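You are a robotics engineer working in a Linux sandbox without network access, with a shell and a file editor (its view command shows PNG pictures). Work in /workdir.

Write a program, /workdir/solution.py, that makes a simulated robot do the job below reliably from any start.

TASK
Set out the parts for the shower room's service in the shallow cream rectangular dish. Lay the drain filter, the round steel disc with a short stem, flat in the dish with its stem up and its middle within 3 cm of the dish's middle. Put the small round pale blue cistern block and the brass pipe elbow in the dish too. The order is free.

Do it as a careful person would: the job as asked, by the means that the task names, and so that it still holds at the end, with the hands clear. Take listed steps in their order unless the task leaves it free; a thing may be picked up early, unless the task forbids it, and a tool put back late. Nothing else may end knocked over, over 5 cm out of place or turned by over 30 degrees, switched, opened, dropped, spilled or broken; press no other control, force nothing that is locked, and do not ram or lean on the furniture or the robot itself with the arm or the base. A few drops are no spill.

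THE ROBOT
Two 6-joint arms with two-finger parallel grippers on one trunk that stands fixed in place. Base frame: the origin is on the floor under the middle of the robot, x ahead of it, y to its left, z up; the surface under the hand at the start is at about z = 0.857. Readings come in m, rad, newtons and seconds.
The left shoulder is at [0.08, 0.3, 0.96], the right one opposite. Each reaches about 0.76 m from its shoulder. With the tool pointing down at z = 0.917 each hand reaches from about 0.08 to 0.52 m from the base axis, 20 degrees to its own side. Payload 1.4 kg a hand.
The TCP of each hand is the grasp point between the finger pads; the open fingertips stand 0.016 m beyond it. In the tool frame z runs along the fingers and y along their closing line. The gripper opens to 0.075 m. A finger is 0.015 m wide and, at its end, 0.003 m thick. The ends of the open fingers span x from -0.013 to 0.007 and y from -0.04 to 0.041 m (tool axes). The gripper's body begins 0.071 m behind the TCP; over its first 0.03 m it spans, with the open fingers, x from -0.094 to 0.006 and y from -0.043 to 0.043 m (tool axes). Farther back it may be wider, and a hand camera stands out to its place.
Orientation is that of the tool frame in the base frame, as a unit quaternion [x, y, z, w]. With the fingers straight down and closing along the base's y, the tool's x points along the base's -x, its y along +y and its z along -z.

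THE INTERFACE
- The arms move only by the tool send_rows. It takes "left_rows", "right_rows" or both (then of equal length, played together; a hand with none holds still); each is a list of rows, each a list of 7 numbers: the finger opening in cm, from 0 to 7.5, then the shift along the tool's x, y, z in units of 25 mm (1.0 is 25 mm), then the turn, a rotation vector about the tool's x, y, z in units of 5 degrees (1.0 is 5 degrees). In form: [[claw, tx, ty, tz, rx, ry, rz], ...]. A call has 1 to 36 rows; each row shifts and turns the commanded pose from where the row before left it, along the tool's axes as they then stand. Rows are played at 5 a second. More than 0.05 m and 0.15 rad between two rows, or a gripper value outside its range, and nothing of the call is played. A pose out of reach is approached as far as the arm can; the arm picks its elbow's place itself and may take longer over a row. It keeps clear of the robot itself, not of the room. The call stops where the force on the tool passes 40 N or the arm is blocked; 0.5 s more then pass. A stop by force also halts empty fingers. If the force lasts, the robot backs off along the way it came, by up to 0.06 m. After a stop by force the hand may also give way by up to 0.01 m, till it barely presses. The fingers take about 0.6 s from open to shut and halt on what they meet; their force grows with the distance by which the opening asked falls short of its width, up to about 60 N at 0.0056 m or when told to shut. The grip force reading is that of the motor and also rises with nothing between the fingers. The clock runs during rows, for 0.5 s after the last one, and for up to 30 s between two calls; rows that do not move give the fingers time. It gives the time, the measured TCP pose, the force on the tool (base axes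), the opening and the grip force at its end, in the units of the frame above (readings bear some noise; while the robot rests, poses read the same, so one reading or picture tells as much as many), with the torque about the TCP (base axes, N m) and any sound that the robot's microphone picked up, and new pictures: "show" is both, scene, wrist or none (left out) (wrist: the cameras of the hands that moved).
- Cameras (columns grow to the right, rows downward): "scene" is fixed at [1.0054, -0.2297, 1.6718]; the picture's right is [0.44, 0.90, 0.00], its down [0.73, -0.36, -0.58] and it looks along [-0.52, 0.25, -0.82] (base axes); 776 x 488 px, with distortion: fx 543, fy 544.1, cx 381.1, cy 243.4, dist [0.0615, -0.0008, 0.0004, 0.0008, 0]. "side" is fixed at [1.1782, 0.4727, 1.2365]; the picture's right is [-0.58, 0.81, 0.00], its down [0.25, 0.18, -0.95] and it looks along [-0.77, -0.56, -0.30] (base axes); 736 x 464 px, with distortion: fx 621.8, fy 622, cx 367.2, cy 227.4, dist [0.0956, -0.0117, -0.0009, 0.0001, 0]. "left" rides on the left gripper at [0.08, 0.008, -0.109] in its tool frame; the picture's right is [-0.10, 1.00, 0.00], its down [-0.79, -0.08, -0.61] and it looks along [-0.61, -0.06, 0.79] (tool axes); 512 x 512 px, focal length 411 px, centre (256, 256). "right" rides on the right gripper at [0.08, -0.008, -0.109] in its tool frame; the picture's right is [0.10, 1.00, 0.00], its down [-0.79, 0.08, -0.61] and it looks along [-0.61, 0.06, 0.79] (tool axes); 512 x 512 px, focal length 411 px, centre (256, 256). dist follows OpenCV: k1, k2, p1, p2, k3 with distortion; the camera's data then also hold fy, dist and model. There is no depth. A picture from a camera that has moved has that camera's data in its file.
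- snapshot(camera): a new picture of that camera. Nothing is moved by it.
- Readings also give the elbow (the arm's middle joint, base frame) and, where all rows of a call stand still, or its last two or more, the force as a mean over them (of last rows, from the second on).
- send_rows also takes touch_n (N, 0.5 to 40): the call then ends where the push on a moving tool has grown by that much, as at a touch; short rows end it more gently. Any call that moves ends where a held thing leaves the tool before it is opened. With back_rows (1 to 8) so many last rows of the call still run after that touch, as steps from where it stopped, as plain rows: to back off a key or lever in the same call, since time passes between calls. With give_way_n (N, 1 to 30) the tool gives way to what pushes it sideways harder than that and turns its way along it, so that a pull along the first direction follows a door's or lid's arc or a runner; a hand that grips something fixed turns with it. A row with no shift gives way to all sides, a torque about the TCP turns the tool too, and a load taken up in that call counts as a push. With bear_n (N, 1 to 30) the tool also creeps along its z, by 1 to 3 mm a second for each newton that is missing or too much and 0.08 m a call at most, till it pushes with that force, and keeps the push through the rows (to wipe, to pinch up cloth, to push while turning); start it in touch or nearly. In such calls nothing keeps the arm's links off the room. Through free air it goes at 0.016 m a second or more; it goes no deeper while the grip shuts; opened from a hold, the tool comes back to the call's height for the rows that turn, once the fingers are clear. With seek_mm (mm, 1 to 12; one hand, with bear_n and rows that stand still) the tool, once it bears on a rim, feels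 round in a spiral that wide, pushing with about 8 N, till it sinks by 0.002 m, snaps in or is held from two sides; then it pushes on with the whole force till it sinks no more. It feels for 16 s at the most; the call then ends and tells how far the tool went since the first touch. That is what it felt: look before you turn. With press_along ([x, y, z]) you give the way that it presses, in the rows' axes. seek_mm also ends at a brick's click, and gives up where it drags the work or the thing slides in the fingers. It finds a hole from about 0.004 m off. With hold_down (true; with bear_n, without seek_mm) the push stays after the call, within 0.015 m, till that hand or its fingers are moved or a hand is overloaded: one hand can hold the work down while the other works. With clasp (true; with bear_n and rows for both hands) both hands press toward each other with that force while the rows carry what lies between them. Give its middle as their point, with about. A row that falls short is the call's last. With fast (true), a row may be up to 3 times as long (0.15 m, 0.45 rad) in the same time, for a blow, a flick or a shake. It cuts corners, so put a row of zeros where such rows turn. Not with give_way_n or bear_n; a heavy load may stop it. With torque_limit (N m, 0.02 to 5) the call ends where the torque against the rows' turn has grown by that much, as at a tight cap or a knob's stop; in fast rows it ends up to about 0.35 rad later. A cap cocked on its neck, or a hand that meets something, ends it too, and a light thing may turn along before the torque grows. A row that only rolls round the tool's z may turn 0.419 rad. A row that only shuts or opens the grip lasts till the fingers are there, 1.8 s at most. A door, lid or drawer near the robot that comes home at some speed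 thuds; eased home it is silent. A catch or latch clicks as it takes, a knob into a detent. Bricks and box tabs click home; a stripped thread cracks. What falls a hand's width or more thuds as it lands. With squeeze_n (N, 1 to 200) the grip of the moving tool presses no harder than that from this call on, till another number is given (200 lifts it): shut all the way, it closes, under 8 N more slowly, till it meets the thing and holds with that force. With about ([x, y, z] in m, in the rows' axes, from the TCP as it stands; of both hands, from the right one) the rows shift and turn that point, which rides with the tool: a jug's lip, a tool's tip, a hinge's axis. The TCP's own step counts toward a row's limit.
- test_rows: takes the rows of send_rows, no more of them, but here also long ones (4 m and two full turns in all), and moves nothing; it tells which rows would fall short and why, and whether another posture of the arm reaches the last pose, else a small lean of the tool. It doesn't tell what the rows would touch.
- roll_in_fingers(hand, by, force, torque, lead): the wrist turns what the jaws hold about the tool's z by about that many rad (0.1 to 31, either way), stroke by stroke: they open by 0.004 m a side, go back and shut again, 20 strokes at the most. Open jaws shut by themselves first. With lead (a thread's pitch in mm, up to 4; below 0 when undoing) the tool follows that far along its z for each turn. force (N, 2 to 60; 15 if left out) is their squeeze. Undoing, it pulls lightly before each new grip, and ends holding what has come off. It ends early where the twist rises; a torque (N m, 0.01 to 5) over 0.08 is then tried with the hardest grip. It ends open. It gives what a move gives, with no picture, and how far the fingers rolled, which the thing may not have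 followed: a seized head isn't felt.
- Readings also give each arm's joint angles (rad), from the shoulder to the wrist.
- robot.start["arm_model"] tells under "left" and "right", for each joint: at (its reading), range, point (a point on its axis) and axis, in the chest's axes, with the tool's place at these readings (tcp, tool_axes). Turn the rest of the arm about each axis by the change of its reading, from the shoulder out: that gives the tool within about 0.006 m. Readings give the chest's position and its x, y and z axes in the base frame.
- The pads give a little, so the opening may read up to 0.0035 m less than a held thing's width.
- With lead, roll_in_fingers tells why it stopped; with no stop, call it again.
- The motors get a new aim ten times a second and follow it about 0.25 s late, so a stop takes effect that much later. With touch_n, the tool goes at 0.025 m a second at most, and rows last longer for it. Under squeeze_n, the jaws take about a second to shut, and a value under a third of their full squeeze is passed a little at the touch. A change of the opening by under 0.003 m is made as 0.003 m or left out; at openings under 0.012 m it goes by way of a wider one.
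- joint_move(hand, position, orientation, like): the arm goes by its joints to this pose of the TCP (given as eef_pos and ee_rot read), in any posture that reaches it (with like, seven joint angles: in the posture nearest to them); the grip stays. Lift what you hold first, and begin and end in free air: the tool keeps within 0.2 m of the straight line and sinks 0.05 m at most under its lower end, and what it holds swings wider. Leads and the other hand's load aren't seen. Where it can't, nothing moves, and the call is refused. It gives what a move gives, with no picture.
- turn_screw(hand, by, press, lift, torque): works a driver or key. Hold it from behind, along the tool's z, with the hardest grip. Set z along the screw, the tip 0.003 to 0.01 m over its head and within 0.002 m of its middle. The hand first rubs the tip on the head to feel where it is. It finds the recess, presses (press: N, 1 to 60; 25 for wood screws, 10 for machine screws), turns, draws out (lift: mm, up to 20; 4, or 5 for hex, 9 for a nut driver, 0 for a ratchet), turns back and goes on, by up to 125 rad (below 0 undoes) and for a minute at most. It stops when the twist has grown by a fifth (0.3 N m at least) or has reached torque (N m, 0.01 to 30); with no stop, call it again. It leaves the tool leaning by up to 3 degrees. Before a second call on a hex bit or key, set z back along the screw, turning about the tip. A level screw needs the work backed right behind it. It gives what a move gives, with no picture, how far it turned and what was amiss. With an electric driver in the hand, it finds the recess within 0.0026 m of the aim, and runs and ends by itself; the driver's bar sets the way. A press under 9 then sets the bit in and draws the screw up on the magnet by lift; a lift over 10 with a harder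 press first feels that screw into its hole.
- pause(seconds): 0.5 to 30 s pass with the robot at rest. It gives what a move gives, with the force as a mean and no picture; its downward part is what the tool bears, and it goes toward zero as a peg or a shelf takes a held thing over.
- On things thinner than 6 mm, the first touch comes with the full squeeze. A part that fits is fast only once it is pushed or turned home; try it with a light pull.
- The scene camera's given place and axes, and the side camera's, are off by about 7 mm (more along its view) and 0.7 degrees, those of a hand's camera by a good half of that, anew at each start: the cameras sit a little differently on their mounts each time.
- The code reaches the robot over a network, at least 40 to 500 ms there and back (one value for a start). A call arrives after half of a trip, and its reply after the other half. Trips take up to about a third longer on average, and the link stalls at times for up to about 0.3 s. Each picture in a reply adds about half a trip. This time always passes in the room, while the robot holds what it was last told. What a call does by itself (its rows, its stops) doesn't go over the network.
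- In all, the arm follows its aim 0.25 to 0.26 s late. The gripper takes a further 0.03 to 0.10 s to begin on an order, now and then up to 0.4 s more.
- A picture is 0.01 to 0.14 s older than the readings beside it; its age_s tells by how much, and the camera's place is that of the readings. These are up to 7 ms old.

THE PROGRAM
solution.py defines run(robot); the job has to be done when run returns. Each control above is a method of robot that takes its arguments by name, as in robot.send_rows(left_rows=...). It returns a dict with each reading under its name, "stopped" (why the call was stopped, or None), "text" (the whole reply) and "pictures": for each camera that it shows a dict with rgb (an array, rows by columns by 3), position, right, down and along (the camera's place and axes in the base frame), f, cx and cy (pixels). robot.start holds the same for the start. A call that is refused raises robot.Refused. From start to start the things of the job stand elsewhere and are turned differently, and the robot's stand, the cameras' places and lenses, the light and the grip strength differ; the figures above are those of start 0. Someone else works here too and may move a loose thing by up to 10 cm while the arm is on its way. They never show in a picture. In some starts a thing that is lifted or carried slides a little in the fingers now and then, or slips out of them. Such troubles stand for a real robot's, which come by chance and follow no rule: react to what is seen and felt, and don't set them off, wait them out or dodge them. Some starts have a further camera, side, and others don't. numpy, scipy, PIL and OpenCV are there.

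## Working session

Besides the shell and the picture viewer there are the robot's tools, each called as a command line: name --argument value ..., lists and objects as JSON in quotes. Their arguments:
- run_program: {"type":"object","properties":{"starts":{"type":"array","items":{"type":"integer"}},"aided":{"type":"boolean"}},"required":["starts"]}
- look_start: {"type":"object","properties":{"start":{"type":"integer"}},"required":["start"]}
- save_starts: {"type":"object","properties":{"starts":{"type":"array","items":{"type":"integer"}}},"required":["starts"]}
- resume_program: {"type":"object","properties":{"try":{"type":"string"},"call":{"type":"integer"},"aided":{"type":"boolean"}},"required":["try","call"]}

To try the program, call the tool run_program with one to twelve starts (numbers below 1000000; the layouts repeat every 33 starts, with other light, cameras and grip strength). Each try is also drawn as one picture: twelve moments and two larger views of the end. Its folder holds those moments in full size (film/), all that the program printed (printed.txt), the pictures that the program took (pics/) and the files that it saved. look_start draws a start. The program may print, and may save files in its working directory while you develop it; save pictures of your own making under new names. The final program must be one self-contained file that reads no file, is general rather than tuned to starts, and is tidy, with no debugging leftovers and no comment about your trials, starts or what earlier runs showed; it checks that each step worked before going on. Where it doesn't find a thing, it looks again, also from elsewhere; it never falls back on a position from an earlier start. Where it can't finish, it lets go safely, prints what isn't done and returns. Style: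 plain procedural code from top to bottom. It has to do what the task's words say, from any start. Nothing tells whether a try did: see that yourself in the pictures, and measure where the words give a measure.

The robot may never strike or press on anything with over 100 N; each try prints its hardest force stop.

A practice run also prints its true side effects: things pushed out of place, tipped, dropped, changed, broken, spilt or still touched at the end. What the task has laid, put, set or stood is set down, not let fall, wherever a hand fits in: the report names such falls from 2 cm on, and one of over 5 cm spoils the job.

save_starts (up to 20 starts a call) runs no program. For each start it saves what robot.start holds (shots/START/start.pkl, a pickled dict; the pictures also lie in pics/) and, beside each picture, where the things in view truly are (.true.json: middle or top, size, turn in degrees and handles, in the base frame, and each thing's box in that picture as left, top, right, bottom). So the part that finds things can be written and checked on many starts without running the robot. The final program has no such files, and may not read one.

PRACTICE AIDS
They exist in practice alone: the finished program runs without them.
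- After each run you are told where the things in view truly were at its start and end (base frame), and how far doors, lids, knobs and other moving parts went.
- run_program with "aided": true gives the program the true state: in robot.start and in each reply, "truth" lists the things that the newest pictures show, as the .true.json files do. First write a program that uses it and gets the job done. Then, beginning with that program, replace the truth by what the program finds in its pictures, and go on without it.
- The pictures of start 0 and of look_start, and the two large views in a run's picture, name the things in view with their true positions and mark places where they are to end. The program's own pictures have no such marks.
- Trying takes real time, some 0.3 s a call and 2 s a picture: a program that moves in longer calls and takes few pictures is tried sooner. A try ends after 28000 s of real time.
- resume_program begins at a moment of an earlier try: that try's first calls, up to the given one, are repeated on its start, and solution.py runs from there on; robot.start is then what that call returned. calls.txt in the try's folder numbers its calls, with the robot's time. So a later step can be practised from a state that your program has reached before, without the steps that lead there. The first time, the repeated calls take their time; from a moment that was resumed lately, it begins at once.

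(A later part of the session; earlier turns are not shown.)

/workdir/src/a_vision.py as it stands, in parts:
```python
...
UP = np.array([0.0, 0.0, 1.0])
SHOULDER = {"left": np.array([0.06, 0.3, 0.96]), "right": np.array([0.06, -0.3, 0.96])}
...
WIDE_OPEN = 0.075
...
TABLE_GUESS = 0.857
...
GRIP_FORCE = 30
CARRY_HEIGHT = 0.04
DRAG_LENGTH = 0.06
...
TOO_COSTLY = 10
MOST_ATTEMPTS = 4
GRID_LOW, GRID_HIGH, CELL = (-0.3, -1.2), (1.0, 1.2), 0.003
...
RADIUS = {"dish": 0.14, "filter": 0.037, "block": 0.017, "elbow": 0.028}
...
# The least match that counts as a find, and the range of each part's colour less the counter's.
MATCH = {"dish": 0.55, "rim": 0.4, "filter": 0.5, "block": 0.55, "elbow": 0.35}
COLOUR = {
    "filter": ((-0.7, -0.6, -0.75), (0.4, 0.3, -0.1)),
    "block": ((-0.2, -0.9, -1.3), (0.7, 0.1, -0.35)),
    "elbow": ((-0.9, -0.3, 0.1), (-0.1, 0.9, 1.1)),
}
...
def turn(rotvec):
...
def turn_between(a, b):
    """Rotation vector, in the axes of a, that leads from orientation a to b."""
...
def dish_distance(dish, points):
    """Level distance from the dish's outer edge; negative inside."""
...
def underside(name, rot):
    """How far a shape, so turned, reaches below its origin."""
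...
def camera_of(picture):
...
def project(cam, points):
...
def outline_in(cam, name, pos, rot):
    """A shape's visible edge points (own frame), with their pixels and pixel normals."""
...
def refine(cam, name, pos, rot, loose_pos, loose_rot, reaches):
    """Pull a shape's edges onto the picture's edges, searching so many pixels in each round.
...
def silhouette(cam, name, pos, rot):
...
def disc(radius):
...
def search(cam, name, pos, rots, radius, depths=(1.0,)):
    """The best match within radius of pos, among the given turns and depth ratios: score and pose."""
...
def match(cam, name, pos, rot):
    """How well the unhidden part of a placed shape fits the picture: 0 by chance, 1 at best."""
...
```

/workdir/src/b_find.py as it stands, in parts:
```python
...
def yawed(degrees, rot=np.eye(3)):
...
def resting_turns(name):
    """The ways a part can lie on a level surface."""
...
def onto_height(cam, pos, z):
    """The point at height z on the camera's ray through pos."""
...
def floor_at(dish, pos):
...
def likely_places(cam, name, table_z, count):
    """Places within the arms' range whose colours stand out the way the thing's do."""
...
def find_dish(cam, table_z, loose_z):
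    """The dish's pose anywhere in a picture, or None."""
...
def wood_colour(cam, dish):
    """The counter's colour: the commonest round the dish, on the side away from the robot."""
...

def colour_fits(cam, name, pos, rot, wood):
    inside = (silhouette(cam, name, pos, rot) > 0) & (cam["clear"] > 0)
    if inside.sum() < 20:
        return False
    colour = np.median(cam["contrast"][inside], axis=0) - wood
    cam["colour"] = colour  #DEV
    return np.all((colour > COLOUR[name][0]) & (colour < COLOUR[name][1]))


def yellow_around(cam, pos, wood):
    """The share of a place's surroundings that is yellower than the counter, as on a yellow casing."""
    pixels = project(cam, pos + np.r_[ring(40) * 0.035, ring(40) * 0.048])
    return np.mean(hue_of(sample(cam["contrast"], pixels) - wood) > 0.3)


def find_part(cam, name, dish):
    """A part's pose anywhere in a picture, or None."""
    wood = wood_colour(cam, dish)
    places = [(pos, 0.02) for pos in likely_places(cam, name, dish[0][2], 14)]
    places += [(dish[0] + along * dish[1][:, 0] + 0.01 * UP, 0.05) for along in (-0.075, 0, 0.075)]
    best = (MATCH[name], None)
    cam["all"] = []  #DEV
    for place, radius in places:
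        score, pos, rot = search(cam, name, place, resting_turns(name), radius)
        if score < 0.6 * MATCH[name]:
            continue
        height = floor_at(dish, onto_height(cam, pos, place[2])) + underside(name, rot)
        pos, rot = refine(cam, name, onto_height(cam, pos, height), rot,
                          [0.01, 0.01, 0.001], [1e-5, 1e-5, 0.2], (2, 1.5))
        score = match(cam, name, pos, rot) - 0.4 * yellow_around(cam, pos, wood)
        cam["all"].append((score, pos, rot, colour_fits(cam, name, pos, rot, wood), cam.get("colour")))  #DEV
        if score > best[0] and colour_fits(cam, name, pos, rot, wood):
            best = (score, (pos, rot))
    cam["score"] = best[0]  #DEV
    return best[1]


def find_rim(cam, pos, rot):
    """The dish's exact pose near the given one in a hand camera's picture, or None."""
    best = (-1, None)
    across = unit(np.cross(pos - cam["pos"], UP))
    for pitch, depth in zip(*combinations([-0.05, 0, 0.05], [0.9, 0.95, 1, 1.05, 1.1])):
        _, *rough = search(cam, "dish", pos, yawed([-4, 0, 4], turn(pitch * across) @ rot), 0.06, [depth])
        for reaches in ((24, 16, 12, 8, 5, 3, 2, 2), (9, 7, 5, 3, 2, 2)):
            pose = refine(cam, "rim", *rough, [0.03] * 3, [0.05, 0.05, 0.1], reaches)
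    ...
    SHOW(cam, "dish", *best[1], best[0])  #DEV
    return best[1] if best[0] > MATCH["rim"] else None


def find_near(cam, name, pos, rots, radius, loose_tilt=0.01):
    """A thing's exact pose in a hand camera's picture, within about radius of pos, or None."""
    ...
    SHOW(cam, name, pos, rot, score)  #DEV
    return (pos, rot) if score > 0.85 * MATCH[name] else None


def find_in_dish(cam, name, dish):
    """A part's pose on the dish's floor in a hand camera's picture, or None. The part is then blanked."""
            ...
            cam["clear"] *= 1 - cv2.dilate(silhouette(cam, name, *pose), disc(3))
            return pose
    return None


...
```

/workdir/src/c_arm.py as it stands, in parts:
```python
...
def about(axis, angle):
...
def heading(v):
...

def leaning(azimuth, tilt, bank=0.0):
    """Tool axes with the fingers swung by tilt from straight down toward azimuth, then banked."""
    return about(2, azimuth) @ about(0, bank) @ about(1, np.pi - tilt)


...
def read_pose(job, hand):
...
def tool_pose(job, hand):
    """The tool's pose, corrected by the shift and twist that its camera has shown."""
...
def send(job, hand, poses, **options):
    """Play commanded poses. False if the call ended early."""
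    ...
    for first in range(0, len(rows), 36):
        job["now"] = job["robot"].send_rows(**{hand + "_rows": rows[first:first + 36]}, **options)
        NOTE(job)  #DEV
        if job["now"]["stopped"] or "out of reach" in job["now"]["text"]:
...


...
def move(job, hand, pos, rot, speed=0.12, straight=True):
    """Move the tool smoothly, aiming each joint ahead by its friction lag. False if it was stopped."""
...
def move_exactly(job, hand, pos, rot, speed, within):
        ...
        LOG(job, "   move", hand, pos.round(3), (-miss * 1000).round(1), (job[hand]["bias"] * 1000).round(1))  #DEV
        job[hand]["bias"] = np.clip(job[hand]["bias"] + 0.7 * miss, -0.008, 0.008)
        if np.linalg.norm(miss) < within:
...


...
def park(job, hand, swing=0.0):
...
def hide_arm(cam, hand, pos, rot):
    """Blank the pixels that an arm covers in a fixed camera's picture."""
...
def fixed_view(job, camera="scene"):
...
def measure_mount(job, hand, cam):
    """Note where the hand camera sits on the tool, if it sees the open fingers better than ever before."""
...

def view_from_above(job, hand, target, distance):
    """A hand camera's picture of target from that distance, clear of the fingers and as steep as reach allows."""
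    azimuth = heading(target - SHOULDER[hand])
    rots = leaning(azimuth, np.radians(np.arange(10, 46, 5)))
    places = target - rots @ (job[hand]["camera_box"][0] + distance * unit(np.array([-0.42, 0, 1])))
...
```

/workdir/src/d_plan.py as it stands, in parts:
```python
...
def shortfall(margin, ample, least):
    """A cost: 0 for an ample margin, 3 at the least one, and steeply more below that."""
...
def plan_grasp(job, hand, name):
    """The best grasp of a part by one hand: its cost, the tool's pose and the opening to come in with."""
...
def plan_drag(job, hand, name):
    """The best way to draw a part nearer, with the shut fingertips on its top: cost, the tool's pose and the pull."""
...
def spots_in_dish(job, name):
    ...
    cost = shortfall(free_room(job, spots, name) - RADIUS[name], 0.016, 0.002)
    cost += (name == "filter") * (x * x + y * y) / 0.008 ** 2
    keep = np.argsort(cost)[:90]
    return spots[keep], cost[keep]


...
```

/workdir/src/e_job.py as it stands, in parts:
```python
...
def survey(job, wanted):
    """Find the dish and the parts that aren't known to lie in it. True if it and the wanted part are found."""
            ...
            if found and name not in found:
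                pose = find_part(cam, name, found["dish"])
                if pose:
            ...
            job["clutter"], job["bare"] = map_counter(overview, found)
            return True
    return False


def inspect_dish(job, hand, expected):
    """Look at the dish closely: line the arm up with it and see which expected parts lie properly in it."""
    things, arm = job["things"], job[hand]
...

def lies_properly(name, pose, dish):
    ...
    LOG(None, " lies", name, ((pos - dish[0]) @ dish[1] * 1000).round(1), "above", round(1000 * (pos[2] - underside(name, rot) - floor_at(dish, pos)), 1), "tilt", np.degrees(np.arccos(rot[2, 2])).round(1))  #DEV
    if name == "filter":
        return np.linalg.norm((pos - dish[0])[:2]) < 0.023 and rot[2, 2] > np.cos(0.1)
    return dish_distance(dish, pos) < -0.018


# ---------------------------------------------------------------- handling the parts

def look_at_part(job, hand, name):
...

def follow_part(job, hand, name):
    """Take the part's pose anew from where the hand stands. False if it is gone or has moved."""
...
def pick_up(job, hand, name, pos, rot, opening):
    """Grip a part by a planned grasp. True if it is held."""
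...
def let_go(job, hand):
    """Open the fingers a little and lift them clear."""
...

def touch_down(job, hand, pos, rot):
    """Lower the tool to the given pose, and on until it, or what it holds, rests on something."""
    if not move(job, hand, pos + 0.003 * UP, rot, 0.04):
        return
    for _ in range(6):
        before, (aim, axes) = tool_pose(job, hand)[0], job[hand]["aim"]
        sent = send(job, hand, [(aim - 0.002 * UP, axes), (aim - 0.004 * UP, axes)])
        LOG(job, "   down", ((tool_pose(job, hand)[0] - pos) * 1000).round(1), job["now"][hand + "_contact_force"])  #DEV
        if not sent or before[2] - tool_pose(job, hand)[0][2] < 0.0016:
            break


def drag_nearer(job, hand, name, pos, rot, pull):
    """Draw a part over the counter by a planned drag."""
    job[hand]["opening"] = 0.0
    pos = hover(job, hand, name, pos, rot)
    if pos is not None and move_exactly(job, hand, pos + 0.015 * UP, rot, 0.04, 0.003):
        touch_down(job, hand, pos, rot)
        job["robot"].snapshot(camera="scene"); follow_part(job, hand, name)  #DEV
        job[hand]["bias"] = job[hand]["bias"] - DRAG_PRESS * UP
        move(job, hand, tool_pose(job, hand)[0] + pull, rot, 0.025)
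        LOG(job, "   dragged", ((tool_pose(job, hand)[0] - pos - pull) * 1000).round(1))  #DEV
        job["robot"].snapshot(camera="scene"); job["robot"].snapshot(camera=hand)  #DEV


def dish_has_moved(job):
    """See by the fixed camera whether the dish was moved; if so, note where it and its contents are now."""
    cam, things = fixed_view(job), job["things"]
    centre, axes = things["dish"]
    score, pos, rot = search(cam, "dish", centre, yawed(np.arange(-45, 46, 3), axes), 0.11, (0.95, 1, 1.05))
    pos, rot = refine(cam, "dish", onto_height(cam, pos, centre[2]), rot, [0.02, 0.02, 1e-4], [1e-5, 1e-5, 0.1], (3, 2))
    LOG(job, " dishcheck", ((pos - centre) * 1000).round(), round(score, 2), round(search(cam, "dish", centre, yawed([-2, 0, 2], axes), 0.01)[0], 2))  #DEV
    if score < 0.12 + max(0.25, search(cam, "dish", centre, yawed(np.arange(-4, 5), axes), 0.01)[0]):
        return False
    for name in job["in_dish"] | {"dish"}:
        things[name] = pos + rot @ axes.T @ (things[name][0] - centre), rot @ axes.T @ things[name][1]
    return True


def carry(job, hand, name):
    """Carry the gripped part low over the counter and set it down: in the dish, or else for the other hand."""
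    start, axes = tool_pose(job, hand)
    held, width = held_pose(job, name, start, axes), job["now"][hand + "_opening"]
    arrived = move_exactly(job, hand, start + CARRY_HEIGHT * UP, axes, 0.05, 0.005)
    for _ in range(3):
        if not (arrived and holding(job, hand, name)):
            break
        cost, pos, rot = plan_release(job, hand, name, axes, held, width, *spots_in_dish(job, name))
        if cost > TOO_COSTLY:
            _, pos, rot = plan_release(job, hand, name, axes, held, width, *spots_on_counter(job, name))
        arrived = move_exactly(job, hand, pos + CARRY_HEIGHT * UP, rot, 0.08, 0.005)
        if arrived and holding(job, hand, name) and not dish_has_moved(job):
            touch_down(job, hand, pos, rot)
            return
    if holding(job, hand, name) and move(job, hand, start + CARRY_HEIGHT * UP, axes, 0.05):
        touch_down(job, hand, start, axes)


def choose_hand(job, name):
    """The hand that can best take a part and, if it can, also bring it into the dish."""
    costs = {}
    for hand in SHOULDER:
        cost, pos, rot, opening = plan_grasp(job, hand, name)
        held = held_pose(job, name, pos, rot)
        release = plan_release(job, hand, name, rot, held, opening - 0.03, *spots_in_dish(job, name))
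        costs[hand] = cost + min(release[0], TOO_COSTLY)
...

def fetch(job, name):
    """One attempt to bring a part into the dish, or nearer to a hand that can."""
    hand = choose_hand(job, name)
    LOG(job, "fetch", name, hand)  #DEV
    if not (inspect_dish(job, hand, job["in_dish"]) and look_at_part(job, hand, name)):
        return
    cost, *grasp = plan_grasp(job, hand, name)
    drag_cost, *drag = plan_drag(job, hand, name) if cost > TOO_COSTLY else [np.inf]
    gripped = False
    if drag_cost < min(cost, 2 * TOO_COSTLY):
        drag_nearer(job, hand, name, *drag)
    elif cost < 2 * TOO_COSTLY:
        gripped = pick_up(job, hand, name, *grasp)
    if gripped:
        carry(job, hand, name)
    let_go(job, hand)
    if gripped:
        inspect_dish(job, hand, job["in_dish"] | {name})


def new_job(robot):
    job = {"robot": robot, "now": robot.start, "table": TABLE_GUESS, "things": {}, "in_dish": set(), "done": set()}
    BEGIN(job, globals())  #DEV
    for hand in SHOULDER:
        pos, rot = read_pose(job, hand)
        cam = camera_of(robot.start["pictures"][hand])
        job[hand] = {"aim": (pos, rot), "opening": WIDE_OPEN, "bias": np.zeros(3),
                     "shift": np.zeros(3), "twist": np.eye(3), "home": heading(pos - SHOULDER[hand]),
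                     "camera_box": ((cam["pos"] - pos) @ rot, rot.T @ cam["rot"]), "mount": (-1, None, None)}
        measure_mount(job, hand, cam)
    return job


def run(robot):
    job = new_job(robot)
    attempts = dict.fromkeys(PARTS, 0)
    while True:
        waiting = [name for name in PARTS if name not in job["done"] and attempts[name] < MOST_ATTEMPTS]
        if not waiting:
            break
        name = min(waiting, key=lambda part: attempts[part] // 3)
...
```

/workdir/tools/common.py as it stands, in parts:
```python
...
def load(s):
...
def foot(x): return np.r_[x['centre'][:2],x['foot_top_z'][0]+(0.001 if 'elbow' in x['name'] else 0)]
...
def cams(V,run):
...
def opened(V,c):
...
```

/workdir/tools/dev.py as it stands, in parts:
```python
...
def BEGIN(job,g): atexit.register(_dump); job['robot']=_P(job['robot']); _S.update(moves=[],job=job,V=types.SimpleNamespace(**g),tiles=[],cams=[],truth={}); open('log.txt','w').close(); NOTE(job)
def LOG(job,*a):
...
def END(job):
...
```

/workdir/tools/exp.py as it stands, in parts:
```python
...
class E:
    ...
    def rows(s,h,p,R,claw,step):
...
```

View /workdir/view/a.png

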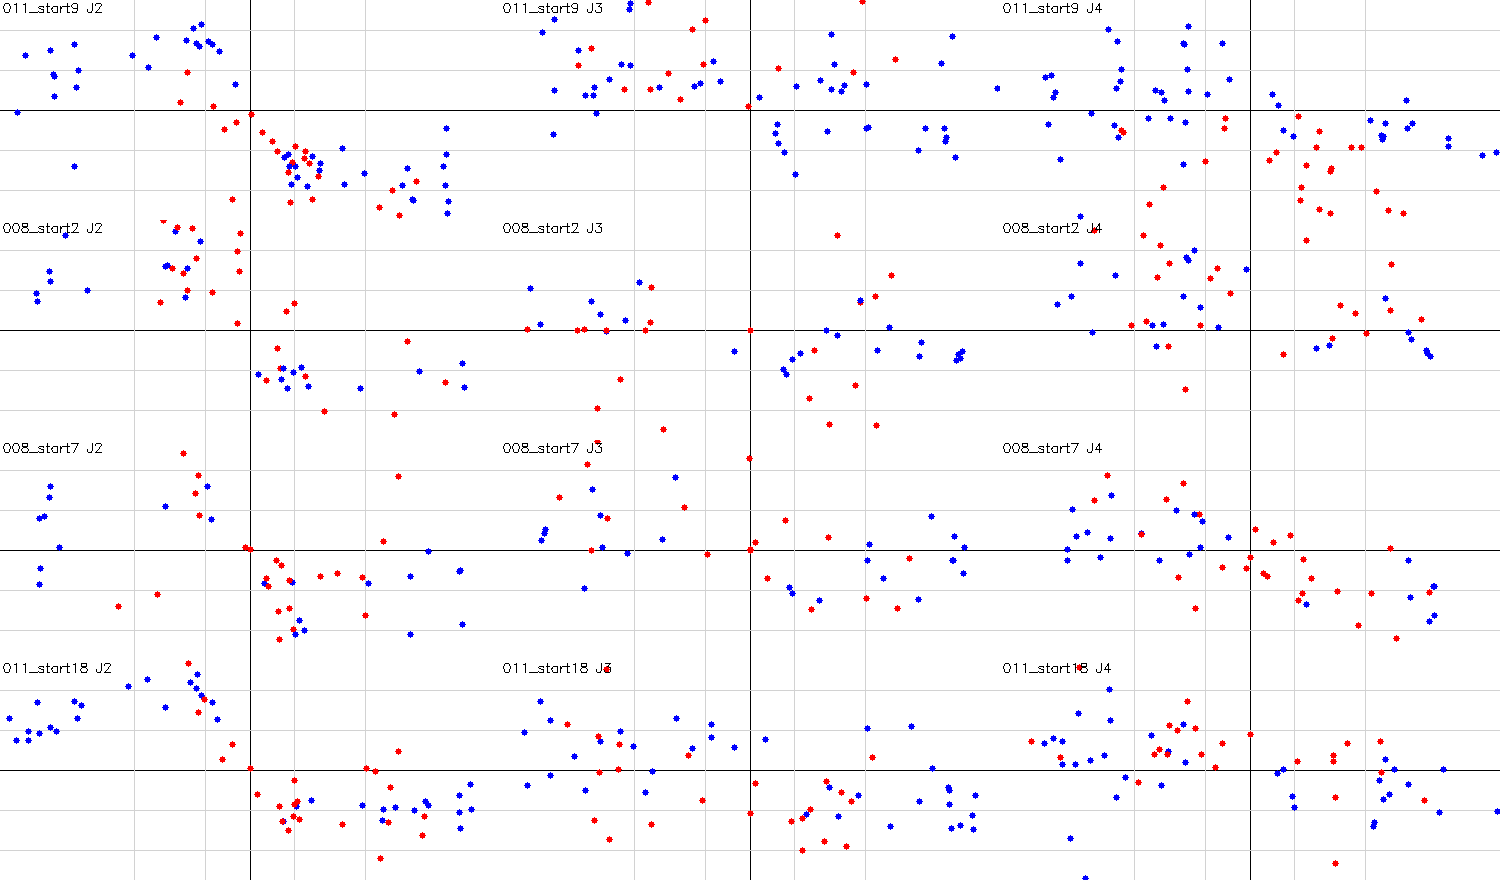

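```bash
cd /workdir && export OMP_NUM_THREADS=1 OPENBLAS_NUM_THREADS=1 && python3 - <<'E'
def sub(p,*pairs):
    s=open(p).read()
    for a,b in pairs:
        assert s.count(a)==1,(p,a,s.count(a)); s=s.replace(a,b)
    open(p,'w').write(s)
def cut(p,a,b,new):
    s=open(p).read(); i=s.index(a); j=s.index(b,i) if b else len(s); open(p,'w').write(s[:i]+new+s[j:])
sub('src/a_vision.py',('CARRY_HEIGHT = 0.04','CARRY_HEIGHT = 0.035'),('MOST_ATTEMPTS = 4','MOST_ATTEMPTS = 12\nVIEW_SWINGS = (0, 0.35, -0.35)'))
sub('src/c_arm.py',('+ 0.7 * miss','+ 0.35 * miss'),
('''        job["now"] = job["robot"].send_rows(**{hand + "_rows": rows[first:first + 36]}, **options)
''','''        job["now"] = job["robot"].send_rows(**{hand + "_rows": rows[first:first + 36]}, **options)
'''),
('def view_from_above(job, hand, target, distance):','def view_from_above(job, hand, target, distance, swing=0.0):'),
('rots = leaning(azimuth, np.radians(np.arange(10, 46, 5)))','rots = leaning(azimuth + swing, np.radians(np.arange(10, 46, 5)))'),
('''def leaning(azimuth, tilt, bank=0.0):
    """Tool axes with the fingers swung by tilt from straight down toward azimuth, then banked."""
    return about(2, azimuth) @ about(0, bank) @ about(1, np.pi - tilt)''','''def leaning(azimuth, tilt):
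    """Tool axes with the fingers swung by tilt from straight down toward azimuth."""
    return about(2, azimuth) @ about(1, np.pi - tilt)'''))
sub('src/b_find.py',('''            return pose
    return None
''','''            return onto_height(cam, pose[0], floor + underside(name, pose[1])), pose[1]
    return None
'''),
('def find_part(cam, name, dish):\n    """A part\'s pose anywhere in a picture, or None."""','def find_part(cam, name, dish, ruled_out=()):\n    """A part\'s pose anywhere in a picture but at the places ruled out, or None."""'),
('''        if score < 0.6 * MATCH[name]:
''','''        if score < 0.6 * MATCH[name] or any(np.linalg.norm(onto_height(cam, pos, spot[2]) - spot) < 0.015 for spot in ruled_out):
'''))
sub('src/d_plan.py',('''    cost += (name == "filter") * (x * x + y * y) / 0.008 ** 2
''','''    if name == "filter":
        cost += (np.hypot(x, y) / 0.007) ** 2
    else:
        way = np.linspace(job["things"][name][0], spots, 30)
        cost += shortfall(np.hypot(x, y) - RADIUS["filter"] - RADIUS[name], 0.005, -0.005)
        cost += np.linalg.norm((way - centre)[..., :2], axis=2).min(axis=0) < RADIUS[name] + 0.015
'''))
p='src/e_job.py'
sub(p,('find_part(cam, name, found["dish"])','find_part(cam, name, found["dish"], job["ruled_out"][name])'),
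('''            return True
    return False


def inspect_dish''','''            return True
    job["ruled_out"][wanted].clear()
    return False


def inspect_dish'''))
cut(p,'def dish_has_moved','def carry','')
cut(p,'def inspect_dish','def follow_part','''def dish_has_moved(job):
    """See by the fixed camera whether the dish was moved; if so, note where it and its contents are now."""
    cam, things = fixed_view(job), job["things"]
    centre, axes = things["dish"]
    in_place = search(cam, "dish", centre, yawed([-4, -2, 0, 2, 4], axes), 0.012, (0.95, 1, 1.05))[0]
    score, pos, rot = search(cam, "dish", centre, yawed(np.arange(-45, 46, 3), axes), 0.11, (0.95, 1, 1.05))
    LOG(job, " dishcheck", ((onto_height(cam, pos, centre[2]) - centre) * 1000).round(), round(score, 2), round(in_place, 2))  #DEV
    if score < 0.12 + max(in_place, 0.28):
        return False
    pos, rot = refine(cam, "dish", onto_height(cam, pos, centre[2]), rot, [0.02, 0.02, 1e-4], [1e-5, 1e-5, 0.1], (3, 2))
    for name in job["in_dish"] | {"dish"}:
        things[name] = pos + rot @ axes.T @ (things[name][0] - centre), rot @ axes.T @ things[name][1]
    return True


def line_up(job, hand, cam, seen):
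    """Correct an arm's pose and its picture's so that the dish, as seen there, lies level and in its place."""
    arm, centre = job[hand], job["things"]["dish"][0]
    pos, rot = tool_pose(job, hand)
    upright = turn(np.cross(seen[1][:, 2], UP))
    cam["pos"], cam["rot"] = centre + upright @ (cam["pos"] - seen[0]), upright @ cam["rot"]
    arm["shift"] = arm["shift"] + centre + upright @ (pos - seen[0]) - pos
    arm["twist"] = arm["twist"] @ rot.T @ upright @ rot
    job["things"]["dish"] = centre, upright @ seen[1]
    LOG(job, " dish", hand, "shift", (arm["shift"] * 1000).round(1), "twist", np.degrees(turn_between(np.eye(3), arm["twist"])).round(1))  #DEV


def lying_properly(job):
    """The parts that lie in the dish as asked. Till the filter does, the others have to leave room for it."""
    dish, proper = job["things"]["dish"], set()
    for name in (name for name in PARTS if name in job["in_dish"]):
        pos, rot = job["things"][name]
        LOG(None, " lies", name, ((pos - dish[0]) @ dish[1] * 1000).round(1), "tilt", np.degrees(np.arccos(rot[2, 2])).round(1))  #DEV
        off_middle = np.linalg.norm((pos - dish[0])[:2])
        if name == "filter":
            good = off_middle < 0.022 and rot[2, 2] > np.cos(0.13)
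        else:
            good = dish_distance(dish, pos) < -0.014 and ("filter" in proper or off_middle > RADIUS[name] + 0.03)
        if good:
            proper.add(name)
    return proper


def inspect_dish(job, hand, expected):
    """Look at the dish closely, line the arm up with it and see which of the expected parts lie in it."""
    seen, found = False, set()
    for swing in VIEW_SWINGS:
        cam = view_from_above(job, hand, job["things"]["dish"][0], 0.35, swing)
        rim = None if dish_has_moved(job) else find_rim(cam, *job["things"]["dish"])
        if not rim:
            continue
        seen = True
        line_up(job, hand, cam, rim)
        for name in ("elbow", "block", "filter"):
            pose = name in expected and find_in_dish(cam, name, job["things"]["dish"])
            if pose:
                job["things"][name] = pose
                found.add(name)
        if found == expected:
            break
    if seen:
        job["in_dish"] = found
        job["done"] = lying_properly(job)
    return seen


# ---------------------------------------------------------------- handling the parts

def look_at_part(job, hand, name):
    """Find a part again from close above. False if it isn't where it was."""
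    pos = job["things"][name][0]
    for swing in VIEW_SWINGS:
        pose = find_near(view_from_above(job, hand, pos, 0.25, swing), name, pos, resting_turns(name), 0.04)
        if pose and abs(pose[0][2] - underside(name, pose[1]) - job["table"]) < 0.025:
            job["things"][name] = pose
            return True
    job["ruled_out"][name].append(pos)
    return False


''')
cut(p,'def touch_down','def drag_nearer','''def touch_down(job, hand, pos, rot):
    """Lower the tool to the given pose, and on until it, or what it holds, rests on something."""
    if not move(job, hand, pos + 0.003 * UP, rot, 0.04):
        return
    unfollowed = 0.0
    for _ in range(8):
        before, (aim, axes) = tool_pose(job, hand)[0][2], job[hand]["aim"]
        if not send(job, hand, [(aim - 0.0015 * UP, axes), (aim - 0.003 * UP, axes)]):
            return
        LOG(job, "   down", ((tool_pose(job, hand)[0] - pos) * 1000).round(1), job["now"][hand + "_contact_force"])  #DEV
        height = tool_pose(job, hand)[0][2]
        unfollowed = max(unfollowed + 0.003 - (before - height), 0)
        if unfollowed > np.clip(height - pos[2], 0.002, 0.007):
            send(job, hand, [(aim, axes)])
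            return


''')
sub(p,('''        job["robot"].snapshot(camera="scene"); follow_part(job, hand, name)  #DEV
''',''),('''        job["robot"].snapshot(camera="scene"); job["robot"].snapshot(camera=hand)  #DEV
''',''))
cut(p,'def fetch',None,'''def fetch(job, name):
    """One attempt to bring a part into the dish, or nearer to a hand that can."""
    hand, things = choose_hand(job, name), job["things"]
    LOG(job, "fetch", name, hand)  #DEV
    inside = {part for part in PARTS if part in things and dish_distance(things["dish"], things[part][0]) < 0}
    if not inspect_dish(job, hand, inside) or name in job["done"] or not look_at_part(job, hand, name):
        return
    cost, *grasp = plan_grasp(job, hand, name)
    drag_cost, *drag = plan_drag(job, hand, name) if cost > TOO_COSTLY else [np.inf]
    if drag_cost < min(cost, 2 * TOO_COSTLY):
        drag_nearer(job, hand, name, *drag)
    elif cost < 2 * TOO_COSTLY and pick_up(job, hand, name, *grasp):
        carry(job, hand, name)
    let_go(job, hand)
    if dish_distance(things["dish"], tool_pose(job, hand)[0]) < 0.02:
        inspect_dish(job, hand, job["in_dish"] | {name})


def new_job(robot):
    job = {"robot": robot, "now": robot.start, "table": TABLE_GUESS, "things": {}, "in_dish": set(), "done": set(),
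           "ruled_out": {name: [] for name in PARTS}}
    BEGIN(job, globals())  #DEV
    for hand in SHOULDER:
        pos, rot = read_pose(job, hand)
        cam = camera_of(robot.start["pictures"][hand])
        job[hand] = {"aim": (pos, rot), "opening": WIDE_OPEN, "bias": np.zeros(3),
                     "shift": np.zeros(3), "twist": np.eye(3), "home": heading(pos - SHOULDER[hand]),
                     "camera_box": ((cam["pos"] - pos) @ rot, rot.T @ cam["rot"]), "mount": (-1, None, None)}
        measure_mount(job, hand, cam)
    return job


def run(robot):
    job = new_job(robot)
    attempts = dict.fromkeys(PARTS, 0)
    while True:
        waiting = [name for name in PARTS if name not in job["done"] and attempts[name] < MOST_ATTEMPTS]
        if not waiting:
            break
        name = min(waiting, key=lambda part: (attempts[part] // 3, part not in job["in_dish"] - {"filter"}))
        if survey(job, name):
            fetch(job, name)
            attempts[name] += 1
        else:
            attempts[name] += MOST_ATTEMPTS // 3
    for hand in SHOULDER:
        park(job, hand)
    for name in PARTS:
        if name not in job["done"]:
            print("Not done: the", name, "isn't properly in the dish.")
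    END(job)  #DEV
''')
open('tools/ed.py','w').write('''def sub(p,*pairs):
    s=open(p).read()
    for a,b in pairs:
        assert s.count(a)==1,(p,a,s.count(a)); s=s.replace(a,b)
    open(p,'w').write(s)
def cut(p,a,b,new):
    s=open(p).read(); i=s.index(a); j=s.index(b,i) if b else len(s); open(p,'w').write(s[:i]+new+s[j:])
''')
E
python3 tools/build.py; cat tools/test_scene.py; python3 tools/test_scene.py 2>&1 | tail -45 | cut -c1-200
```

```text
1212 lines
unused: set()
import sys,time; sys.path[:0]=['/workdir/tools','/workdir/src']
from common import *
import c_arm as V
from multiprocessing import Pool
np.set_printoptions(suppress=True,linewidth=200)
def one(s):
    cv2.setNumThreads(1)
    d,T,t=load(s); out=[]
    c=V.camera_of(d['pictures']['scene'])
    for h in V.SHOULDER: V.hide_arm(c,h,*V.read_pose({'now':d},h))
    dish=V.find_dish(c,.857,.01); th={'dish':dish}; e0=V.onto_height(c,dish[0],foot(T['dish'])[2])-foot(T['dish'])
    out.append((s,'dish',True,c['score'],np.zeros(3),dish[0]-foot(T['dish']),True,None))
    for n in V.PARTS:
        r=V.find_part(c,n,dish)
        if r: th[n]=r
        for sc,p,R,cf,col in c['all']:
            err=V.onto_height(c,p-V.UP*V.underside(n,R),foot(T[n])[2])-foot(T[n])-e0
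            out.append((s,n,np.linalg.norm(err[:2])<0.02,sc,col,err,cf,tile(V,c,n,p,R,f'{s} {n} {sc:.2f}\n{np.round(col,2)}',size=160)))
    cl,inl=V.map_counter(c,th)
    px=V.project(c,V.table_grid(dish[0][2]+.01))
    im=V.sample((c['rgb'][...,::-1]*(0.5+0.5*c['clear'][...,None])).astype(np.uint8),px,cv2.BORDER_CONSTANT); im[cl==0]=(im[cl==0]*.5+[127,0,0]); im[(inl>0)&(inl<.007)]=(0,255,0)
    j=int((dish[0][1]+1.2)/.003); j=np.clip(j,160,640)
    return out,cv2.resize(im[130:434,j-160:j+160],(200,190),interpolation=cv2.INTER_AREA)
if __name__=='__main__':
    S=[int(a) for a in sys.argv[1:]] or starts()
    t=time.time(); RES=Pool(2).map(one,S); O=sum([r[0] for r in RES],[]); print(time.time()-t); ims=[]
    for n in NAMES.values():
        tr=[max([o for o in O if o[0]==s and o[1]==n and o[2]],key=lambda o:o[3],default=None) for s in S]
        print(n,'missing',[s for s,x in zip(S,tr) if x is None],'colour rejected',[x[0] for x in tr if x and not x[6]]); tr=sorted([x for x in tr if x],key=lambda o:o[3])
        fa=sorted([o for o in O if o[1]==n and not o[2] and o[6]],key=lambda o:-o[3])
        print('  true',[(o[0],round(float(o[3]),2)) for o in tr[:6]],np.median([o[3] for o in tr]).round(2),'false',[(o[0],round(float(o[3]),2)) for o in fa[:6]])
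        print('  col',np.percentile([o[4] for o in tr],[0,50,100],axis=0).T.round(2).tolist(),'err',(np.std([o[5] for o in tr],0)*1000).round(1),(np.abs([o[5] for o in tr]).max(0)*1000).round(1))
        if n!='dish': ims+=[o[-1] for o in tr[:4]+fa[:6]]
    cv2.imwrite('view/b.png',mont(ims,10)); cv2.imwrite('view/a.png',mont([r[1] for r in RES][:40],8))
107.77194285392761
filter missing [] colour rejected []
  true [(14, 0.61), (5, 0.62), (44, 0.63), (13, 0.63), (4, 0.65), (39, 0.65)] 0.74 false [(16, 0.44), (9, 0.41), (44, 0.41), (48, 0.39), (6, 0.38), (36, 0.38)]
  col [[-0.38, -0.1, 0.15], [-0.4, -0.31, 0.12], [-0.58, -0.48, -0.26]] err [2.8 3.5 0. ] [9.  9.7 0. ]
dish missing [] colour rejected []
  true [(14, 0.69), (9, 0.69), (7, 0.7), (4, 0.7), (44, 0.72), (47, 0.73)] 0.83 false []
  col [[0.0, 0.0, 0.0], [0.0, 0.0, 0.0], [0.0, 0.0, 0.0]] err [ 8.4 10.2  8.6] [23.4 34.9 24.9]
block missing [44] colour rejected []
  true [(16, 0.71), (5, 0.72), (39, 0.72), (38, 0.72), (46, 0.73), (19, 0.74)] 0.78 false [(44, 0.62), (1, 0.57), (2, 0.56), (4, 0.56), (4, 0.53), (13, 0.53)]
  col [[-0.04, 0.16, 0.34], [-0.61, -0.44, 0.0], [-0.9, -0.77, -0.55]] err [3.4 3.4 0. ] [9.4 7.4 0. ]
elbow missing [19, 44] colour rejected []
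  true [(11, 0.41), (34, 0.42), (7, 0.43), (45, 0.45), (15, 0.48), (33, 0.55)] 0.63 false [(44, 0.39), (5, 0.24), (19, 0.24), (40, 0.23), (9, 0.23), (38, 0.23)]
  col [[-0.65, -0.42, -0.3], [0.01, 0.1, 0.58], [0.3, 0.43, 0.69]] err [3.4 4.1 0. ] [ 8.4 10.2  0. ]
```

View /workdir/view/b.png

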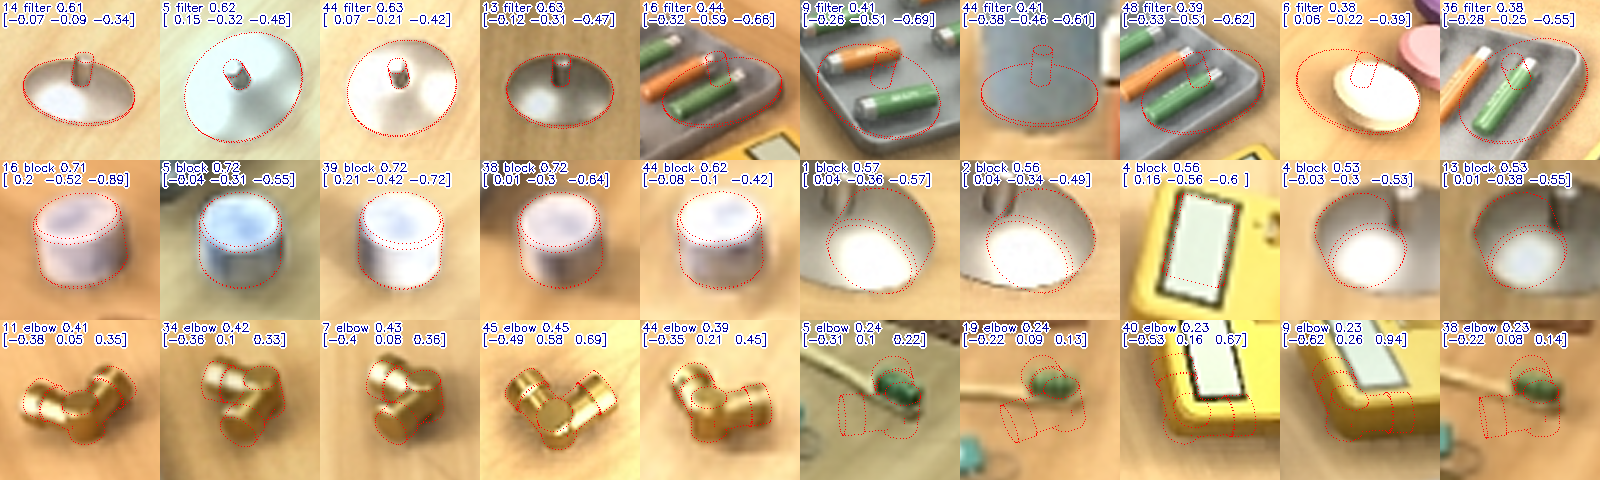

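```bash
cd /workdir && export OMP_NUM_THREADS=1; cat > tools/wristcol.py <<'E'
import sys,pickle,glob; sys.path[:0]=['src','tools']
import e_job as V, common as C, cv2, numpy as np
np.set_printoptions(precision=2,suppress=True)
A={}
for f in sorted(glob.glob('runs/*/cams.pkl')):
    try: cs=C.cams(V,f[:-9])
    except Exception: continue
    dish=None
    for c,name,pos,rot,score in cs:
        if name=='dish': dish=(pos,rot); continue
        if c['size'][0]!=512 or score<.85*V.MATCH[name] or dish is None: continue
        if name in c['truth'] and np.linalg.norm(pos-c['truth'][name]['centre'])>.05: continue
        C.opened(V,c); ins=V.silhouette(c,name,pos,rot); ar=(cv2.dilate(ins,V.disc(30))-cv2.dilate(ins,V.disc(8)))*c['clear']>0
        if (ins*c['clear']).sum()<20: continue
        col=np.median(c['contrast'][ins*c['clear']>0],0); bg=np.median(c['contrast'][ar],0)
        A.setdefault((name,bool(V.dish_distance(dish,pos)<0)),[]).append(np.r_[score,col[1:],col-bg]); del c['contrast']
for k,v in sorted(A.items()): print(k,len(v),*np.percentile(v,[0,50,100],axis=0).T)
E
python3 tools/wristcol.py
```

```text
Traceback (most recent call last):
  File "/workdir/tools/wristcol.py", line 12, in <module>
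    if name in c['truth'] and np.linalg.norm(pos-c['truth'][name]['centre'])>.05: continue
               ~^^^^^^^^^
KeyError: 'truth'
```

```bash
cd /workdir && export OMP_NUM_THREADS=1; sed -i "s/if name in c\['truth'\]/if name in c.get('truth',{})/" tools/wristcol.py; python3 tools/wristcol.py; cat > /tmp/v.py <<'E'
import sys,pickle; sys.path[:0]=['src','tools']
import e_job as V, common as C, cv2, numpy as np
d,T,t=C.load(44); c=V.camera_of(d['pictures']['scene'])
for h in V.SHOULDER: V.hide_arm(c,h,*V.read_pose({'now':d},h))
dish=V.find_dish(c,.857,.01); print(dish[0],C.foot(T['dish']),c['score'],c['pos'])
im=(c['rgb'][...,::-1]*(0.6+0.4*c['clear'][...,None])).astype(np.uint8)
for q in V.outline_in(c,'dish',*dish)[1]: im[int(round(q[1])),int(round(q[0]))]=(0,0,255)
for n in V.PARTS:
    r=V.find_part(c,n,dish); print(n,r[0].round(3),T[n]['centre'])
for n in T: cv2.circle(im,tuple(V.project(c,np.array(T[n]['centre'])).astype(int)),2,(255,0,0),-1)
cv2.imwrite('view/a.png',im)
E
python3 /tmp/v.py
```

```text
('block', False) 66 [0.49 0.72 0.87] [-0.01  0.3   0.49] [-0.02  0.27  0.48] [-0.74 -0.4  -0.04] [-0.39 -0.11  0.25] [-0.71 -0.32  0.13]
('block', True) 11 [0.49 0.74 0.83] [-0.09  0.06  0.22] [-0.08  0.05  0.19] [-0.5  -0.31 -0.12] [-0.13 -0.05  0.09] [-0.36 -0.21 -0.12]
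('elbow', False) 30 [0.48 0.65 0.73] [0.47 0.79 0.97] [1.11 1.42 1.65] [-0.92 -0.57 -0.17] [0.12 0.35 0.72] [0.52 0.8  1.1 ]
('elbow', True) 47 [0.5  0.7  0.79] [0.41 0.56 0.66] [0.97 1.22 1.38] [-0.66 -0.5  -0.24] [0.32 0.42 0.59] [0.8  0.93 1.11]
('filter', False) 30 [0.58 0.75 0.89] [0.01 0.14 0.26] [0.11 0.19 0.34] [-0.33 -0.02  0.1 ] [-0.37 -0.26  0.02] [-0.54 -0.34  0.03]
('filter', True) 78 [0.45 0.63 0.74] [-0.    0.13  0.28] [0.14 0.22 0.37] [-0.49 -0.22 -0.02] [-0.07  0.08  0.23] [-0.21  0.    0.31]
[0.58665496 0.08895221 0.85811518] [0.599 0.101 0.852] 0.7205575 [0.1968 0.7365 1.6783]
filter [0.548 0.389 0.858] [0.551, 0.407, 0.867]
elbow [ 0.683 -0.214  0.868] [0.686, -0.179, 0.863]
block [ 0.74  -0.115  0.87 ] [0.741, -0.083, 0.864]
```

View /workdir/view/a.png

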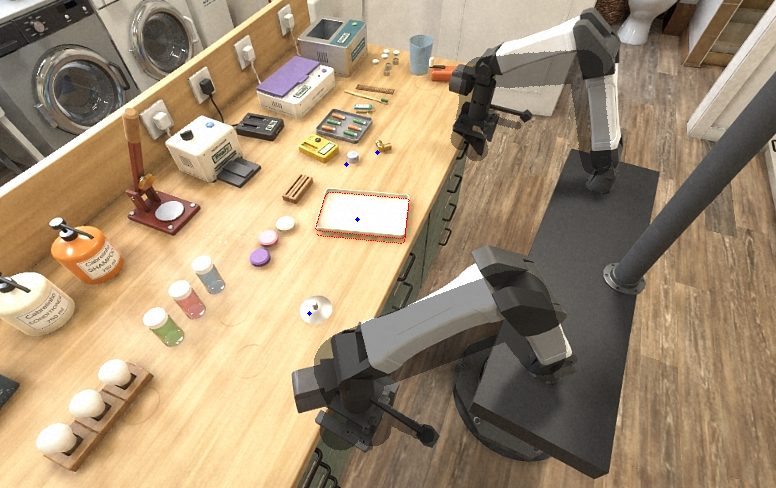

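```bash
cd /workdir && export OMP_NUM_THREADS=1 OPENBLAS_NUM_THREADS=1 && python3 - <<'E'
import sys; sys.path[:0]=['tools']
from ed import *
sub('src/a_vision.py',('''MATCH = {"dish": 0.55, "rim": 0.4, "filter": 0.5, "block": 0.55, "elbow": 0.35}''','''MATCH = {"dish": 0.55, "filter": 0.5, "block": 0.57, "elbow": 0.31}
CLOSE_MATCH = {"dish": 0.4, "filter": 0.42, "block": 0.49, "elbow": 0.33}'''))
sub('src/b_find.py',('MATCH["rim"]','CLOSE_MATCH["dish"]'),
('''    return (pos, rot) if score > 0.85 * MATCH[name] else None''','''    brass = colour_of(cam, name, pos, rot)[2] > 0.72
    return (pos, rot) if score > CLOSE_MATCH[name] and brass == (name == "elbow") else None'''))
cut('src/b_find.py','def colour_fits','def yellow_around','''def colour_of(cam, name, pos, rot):
    inside = (silhouette(cam, name, pos, rot) > 0) & (cam["clear"] > 0)
    return np.median(cam["contrast"][inside], axis=0) if inside.sum() > 20 else np.zeros(3)


''')
cut('src/b_find.py','def find_part','def find_rim','''def find_part(cam, name, dish, ruled_out=()):
    """A part's pose anywhere in a picture but in the circles (middle, radius) ruled out, or None."""
    wood = wood_colour(cam, dish)
    places = [(pos, 0.02) for pos in likely_places(cam, name, dish[0][2], 14)]
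    places += [(dish[0] + along * dish[1][:, 0] + 0.01 * UP, 0.05) for along in (-0.075, 0, 0.075)]
    best = (MATCH[name], None)
    cam["all"] = []  #DEV
    for place, radius in places:
        score, pos, rot = search(cam, name, place, resting_turns(name), radius)
        pos = onto_height(cam, pos, floor_at(dish, onto_height(cam, pos, place[2])) + underside(name, rot))
        if score < 0.6 * MATCH[name] or any(np.linalg.norm((pos - spot)[:2]) < size for spot, size in ruled_out):
            continue
        pos, rot = refine(cam, name, pos, rot, [0.01, 0.01, 0.001], [1e-5, 1e-5, 0.2], (2, 1.5))
        score = match(cam, name, pos, rot) - 0.4 * yellow_around(cam, pos, wood)
        colour = colour_of(cam, name, pos, rot) - wood
        cam["all"].append((score, pos, rot, np.all((colour > COLOUR[name][0]) & (colour < COLOUR[name][1])), colour))  #DEV
        if score > best[0] and np.all((colour > COLOUR[name][0]) & (colour < COLOUR[name][1])):
            best = (score, (pos, rot))
    cam["score"] = best[0]  #DEV
    return best[1]


''')
sub('src/e_job.py',('''                pose = find_part(cam, name, found["dish"], job["ruled_out"][name])
''','''                taken = [(found[other][0], RADIUS[other] - 0.005) for other in PARTS if other in found]
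                pose = find_part(cam, name, found["dish"], taken + job["ruled_out"][name])
'''),('job["ruled_out"][name].append(pos)','job["ruled_out"][name].append((pos, 0.015))'))
E
python3 tools/build.py
cat > tools/sum.sh <<'E'
for d in runs/$1_start*; do echo "== $d: $(grep -e ' fetch' -e STOP -e ' dragged' -e 'follow.*None' $d/log.txt | awk '{printf "%s ", ($2=="fetch" ? substr($3,1,1) substr($4,1,1) : ($2=="STOP" ? ($0~/left the tool/ ? "slip" : ($3=="None" ? "reach" : "STOP")) : $2))}')"; grep -e TRUTH -e END $d/log.txt | tr '\n' ' '; echo; done
E
```

```text
1211 lines
unused: set()
```

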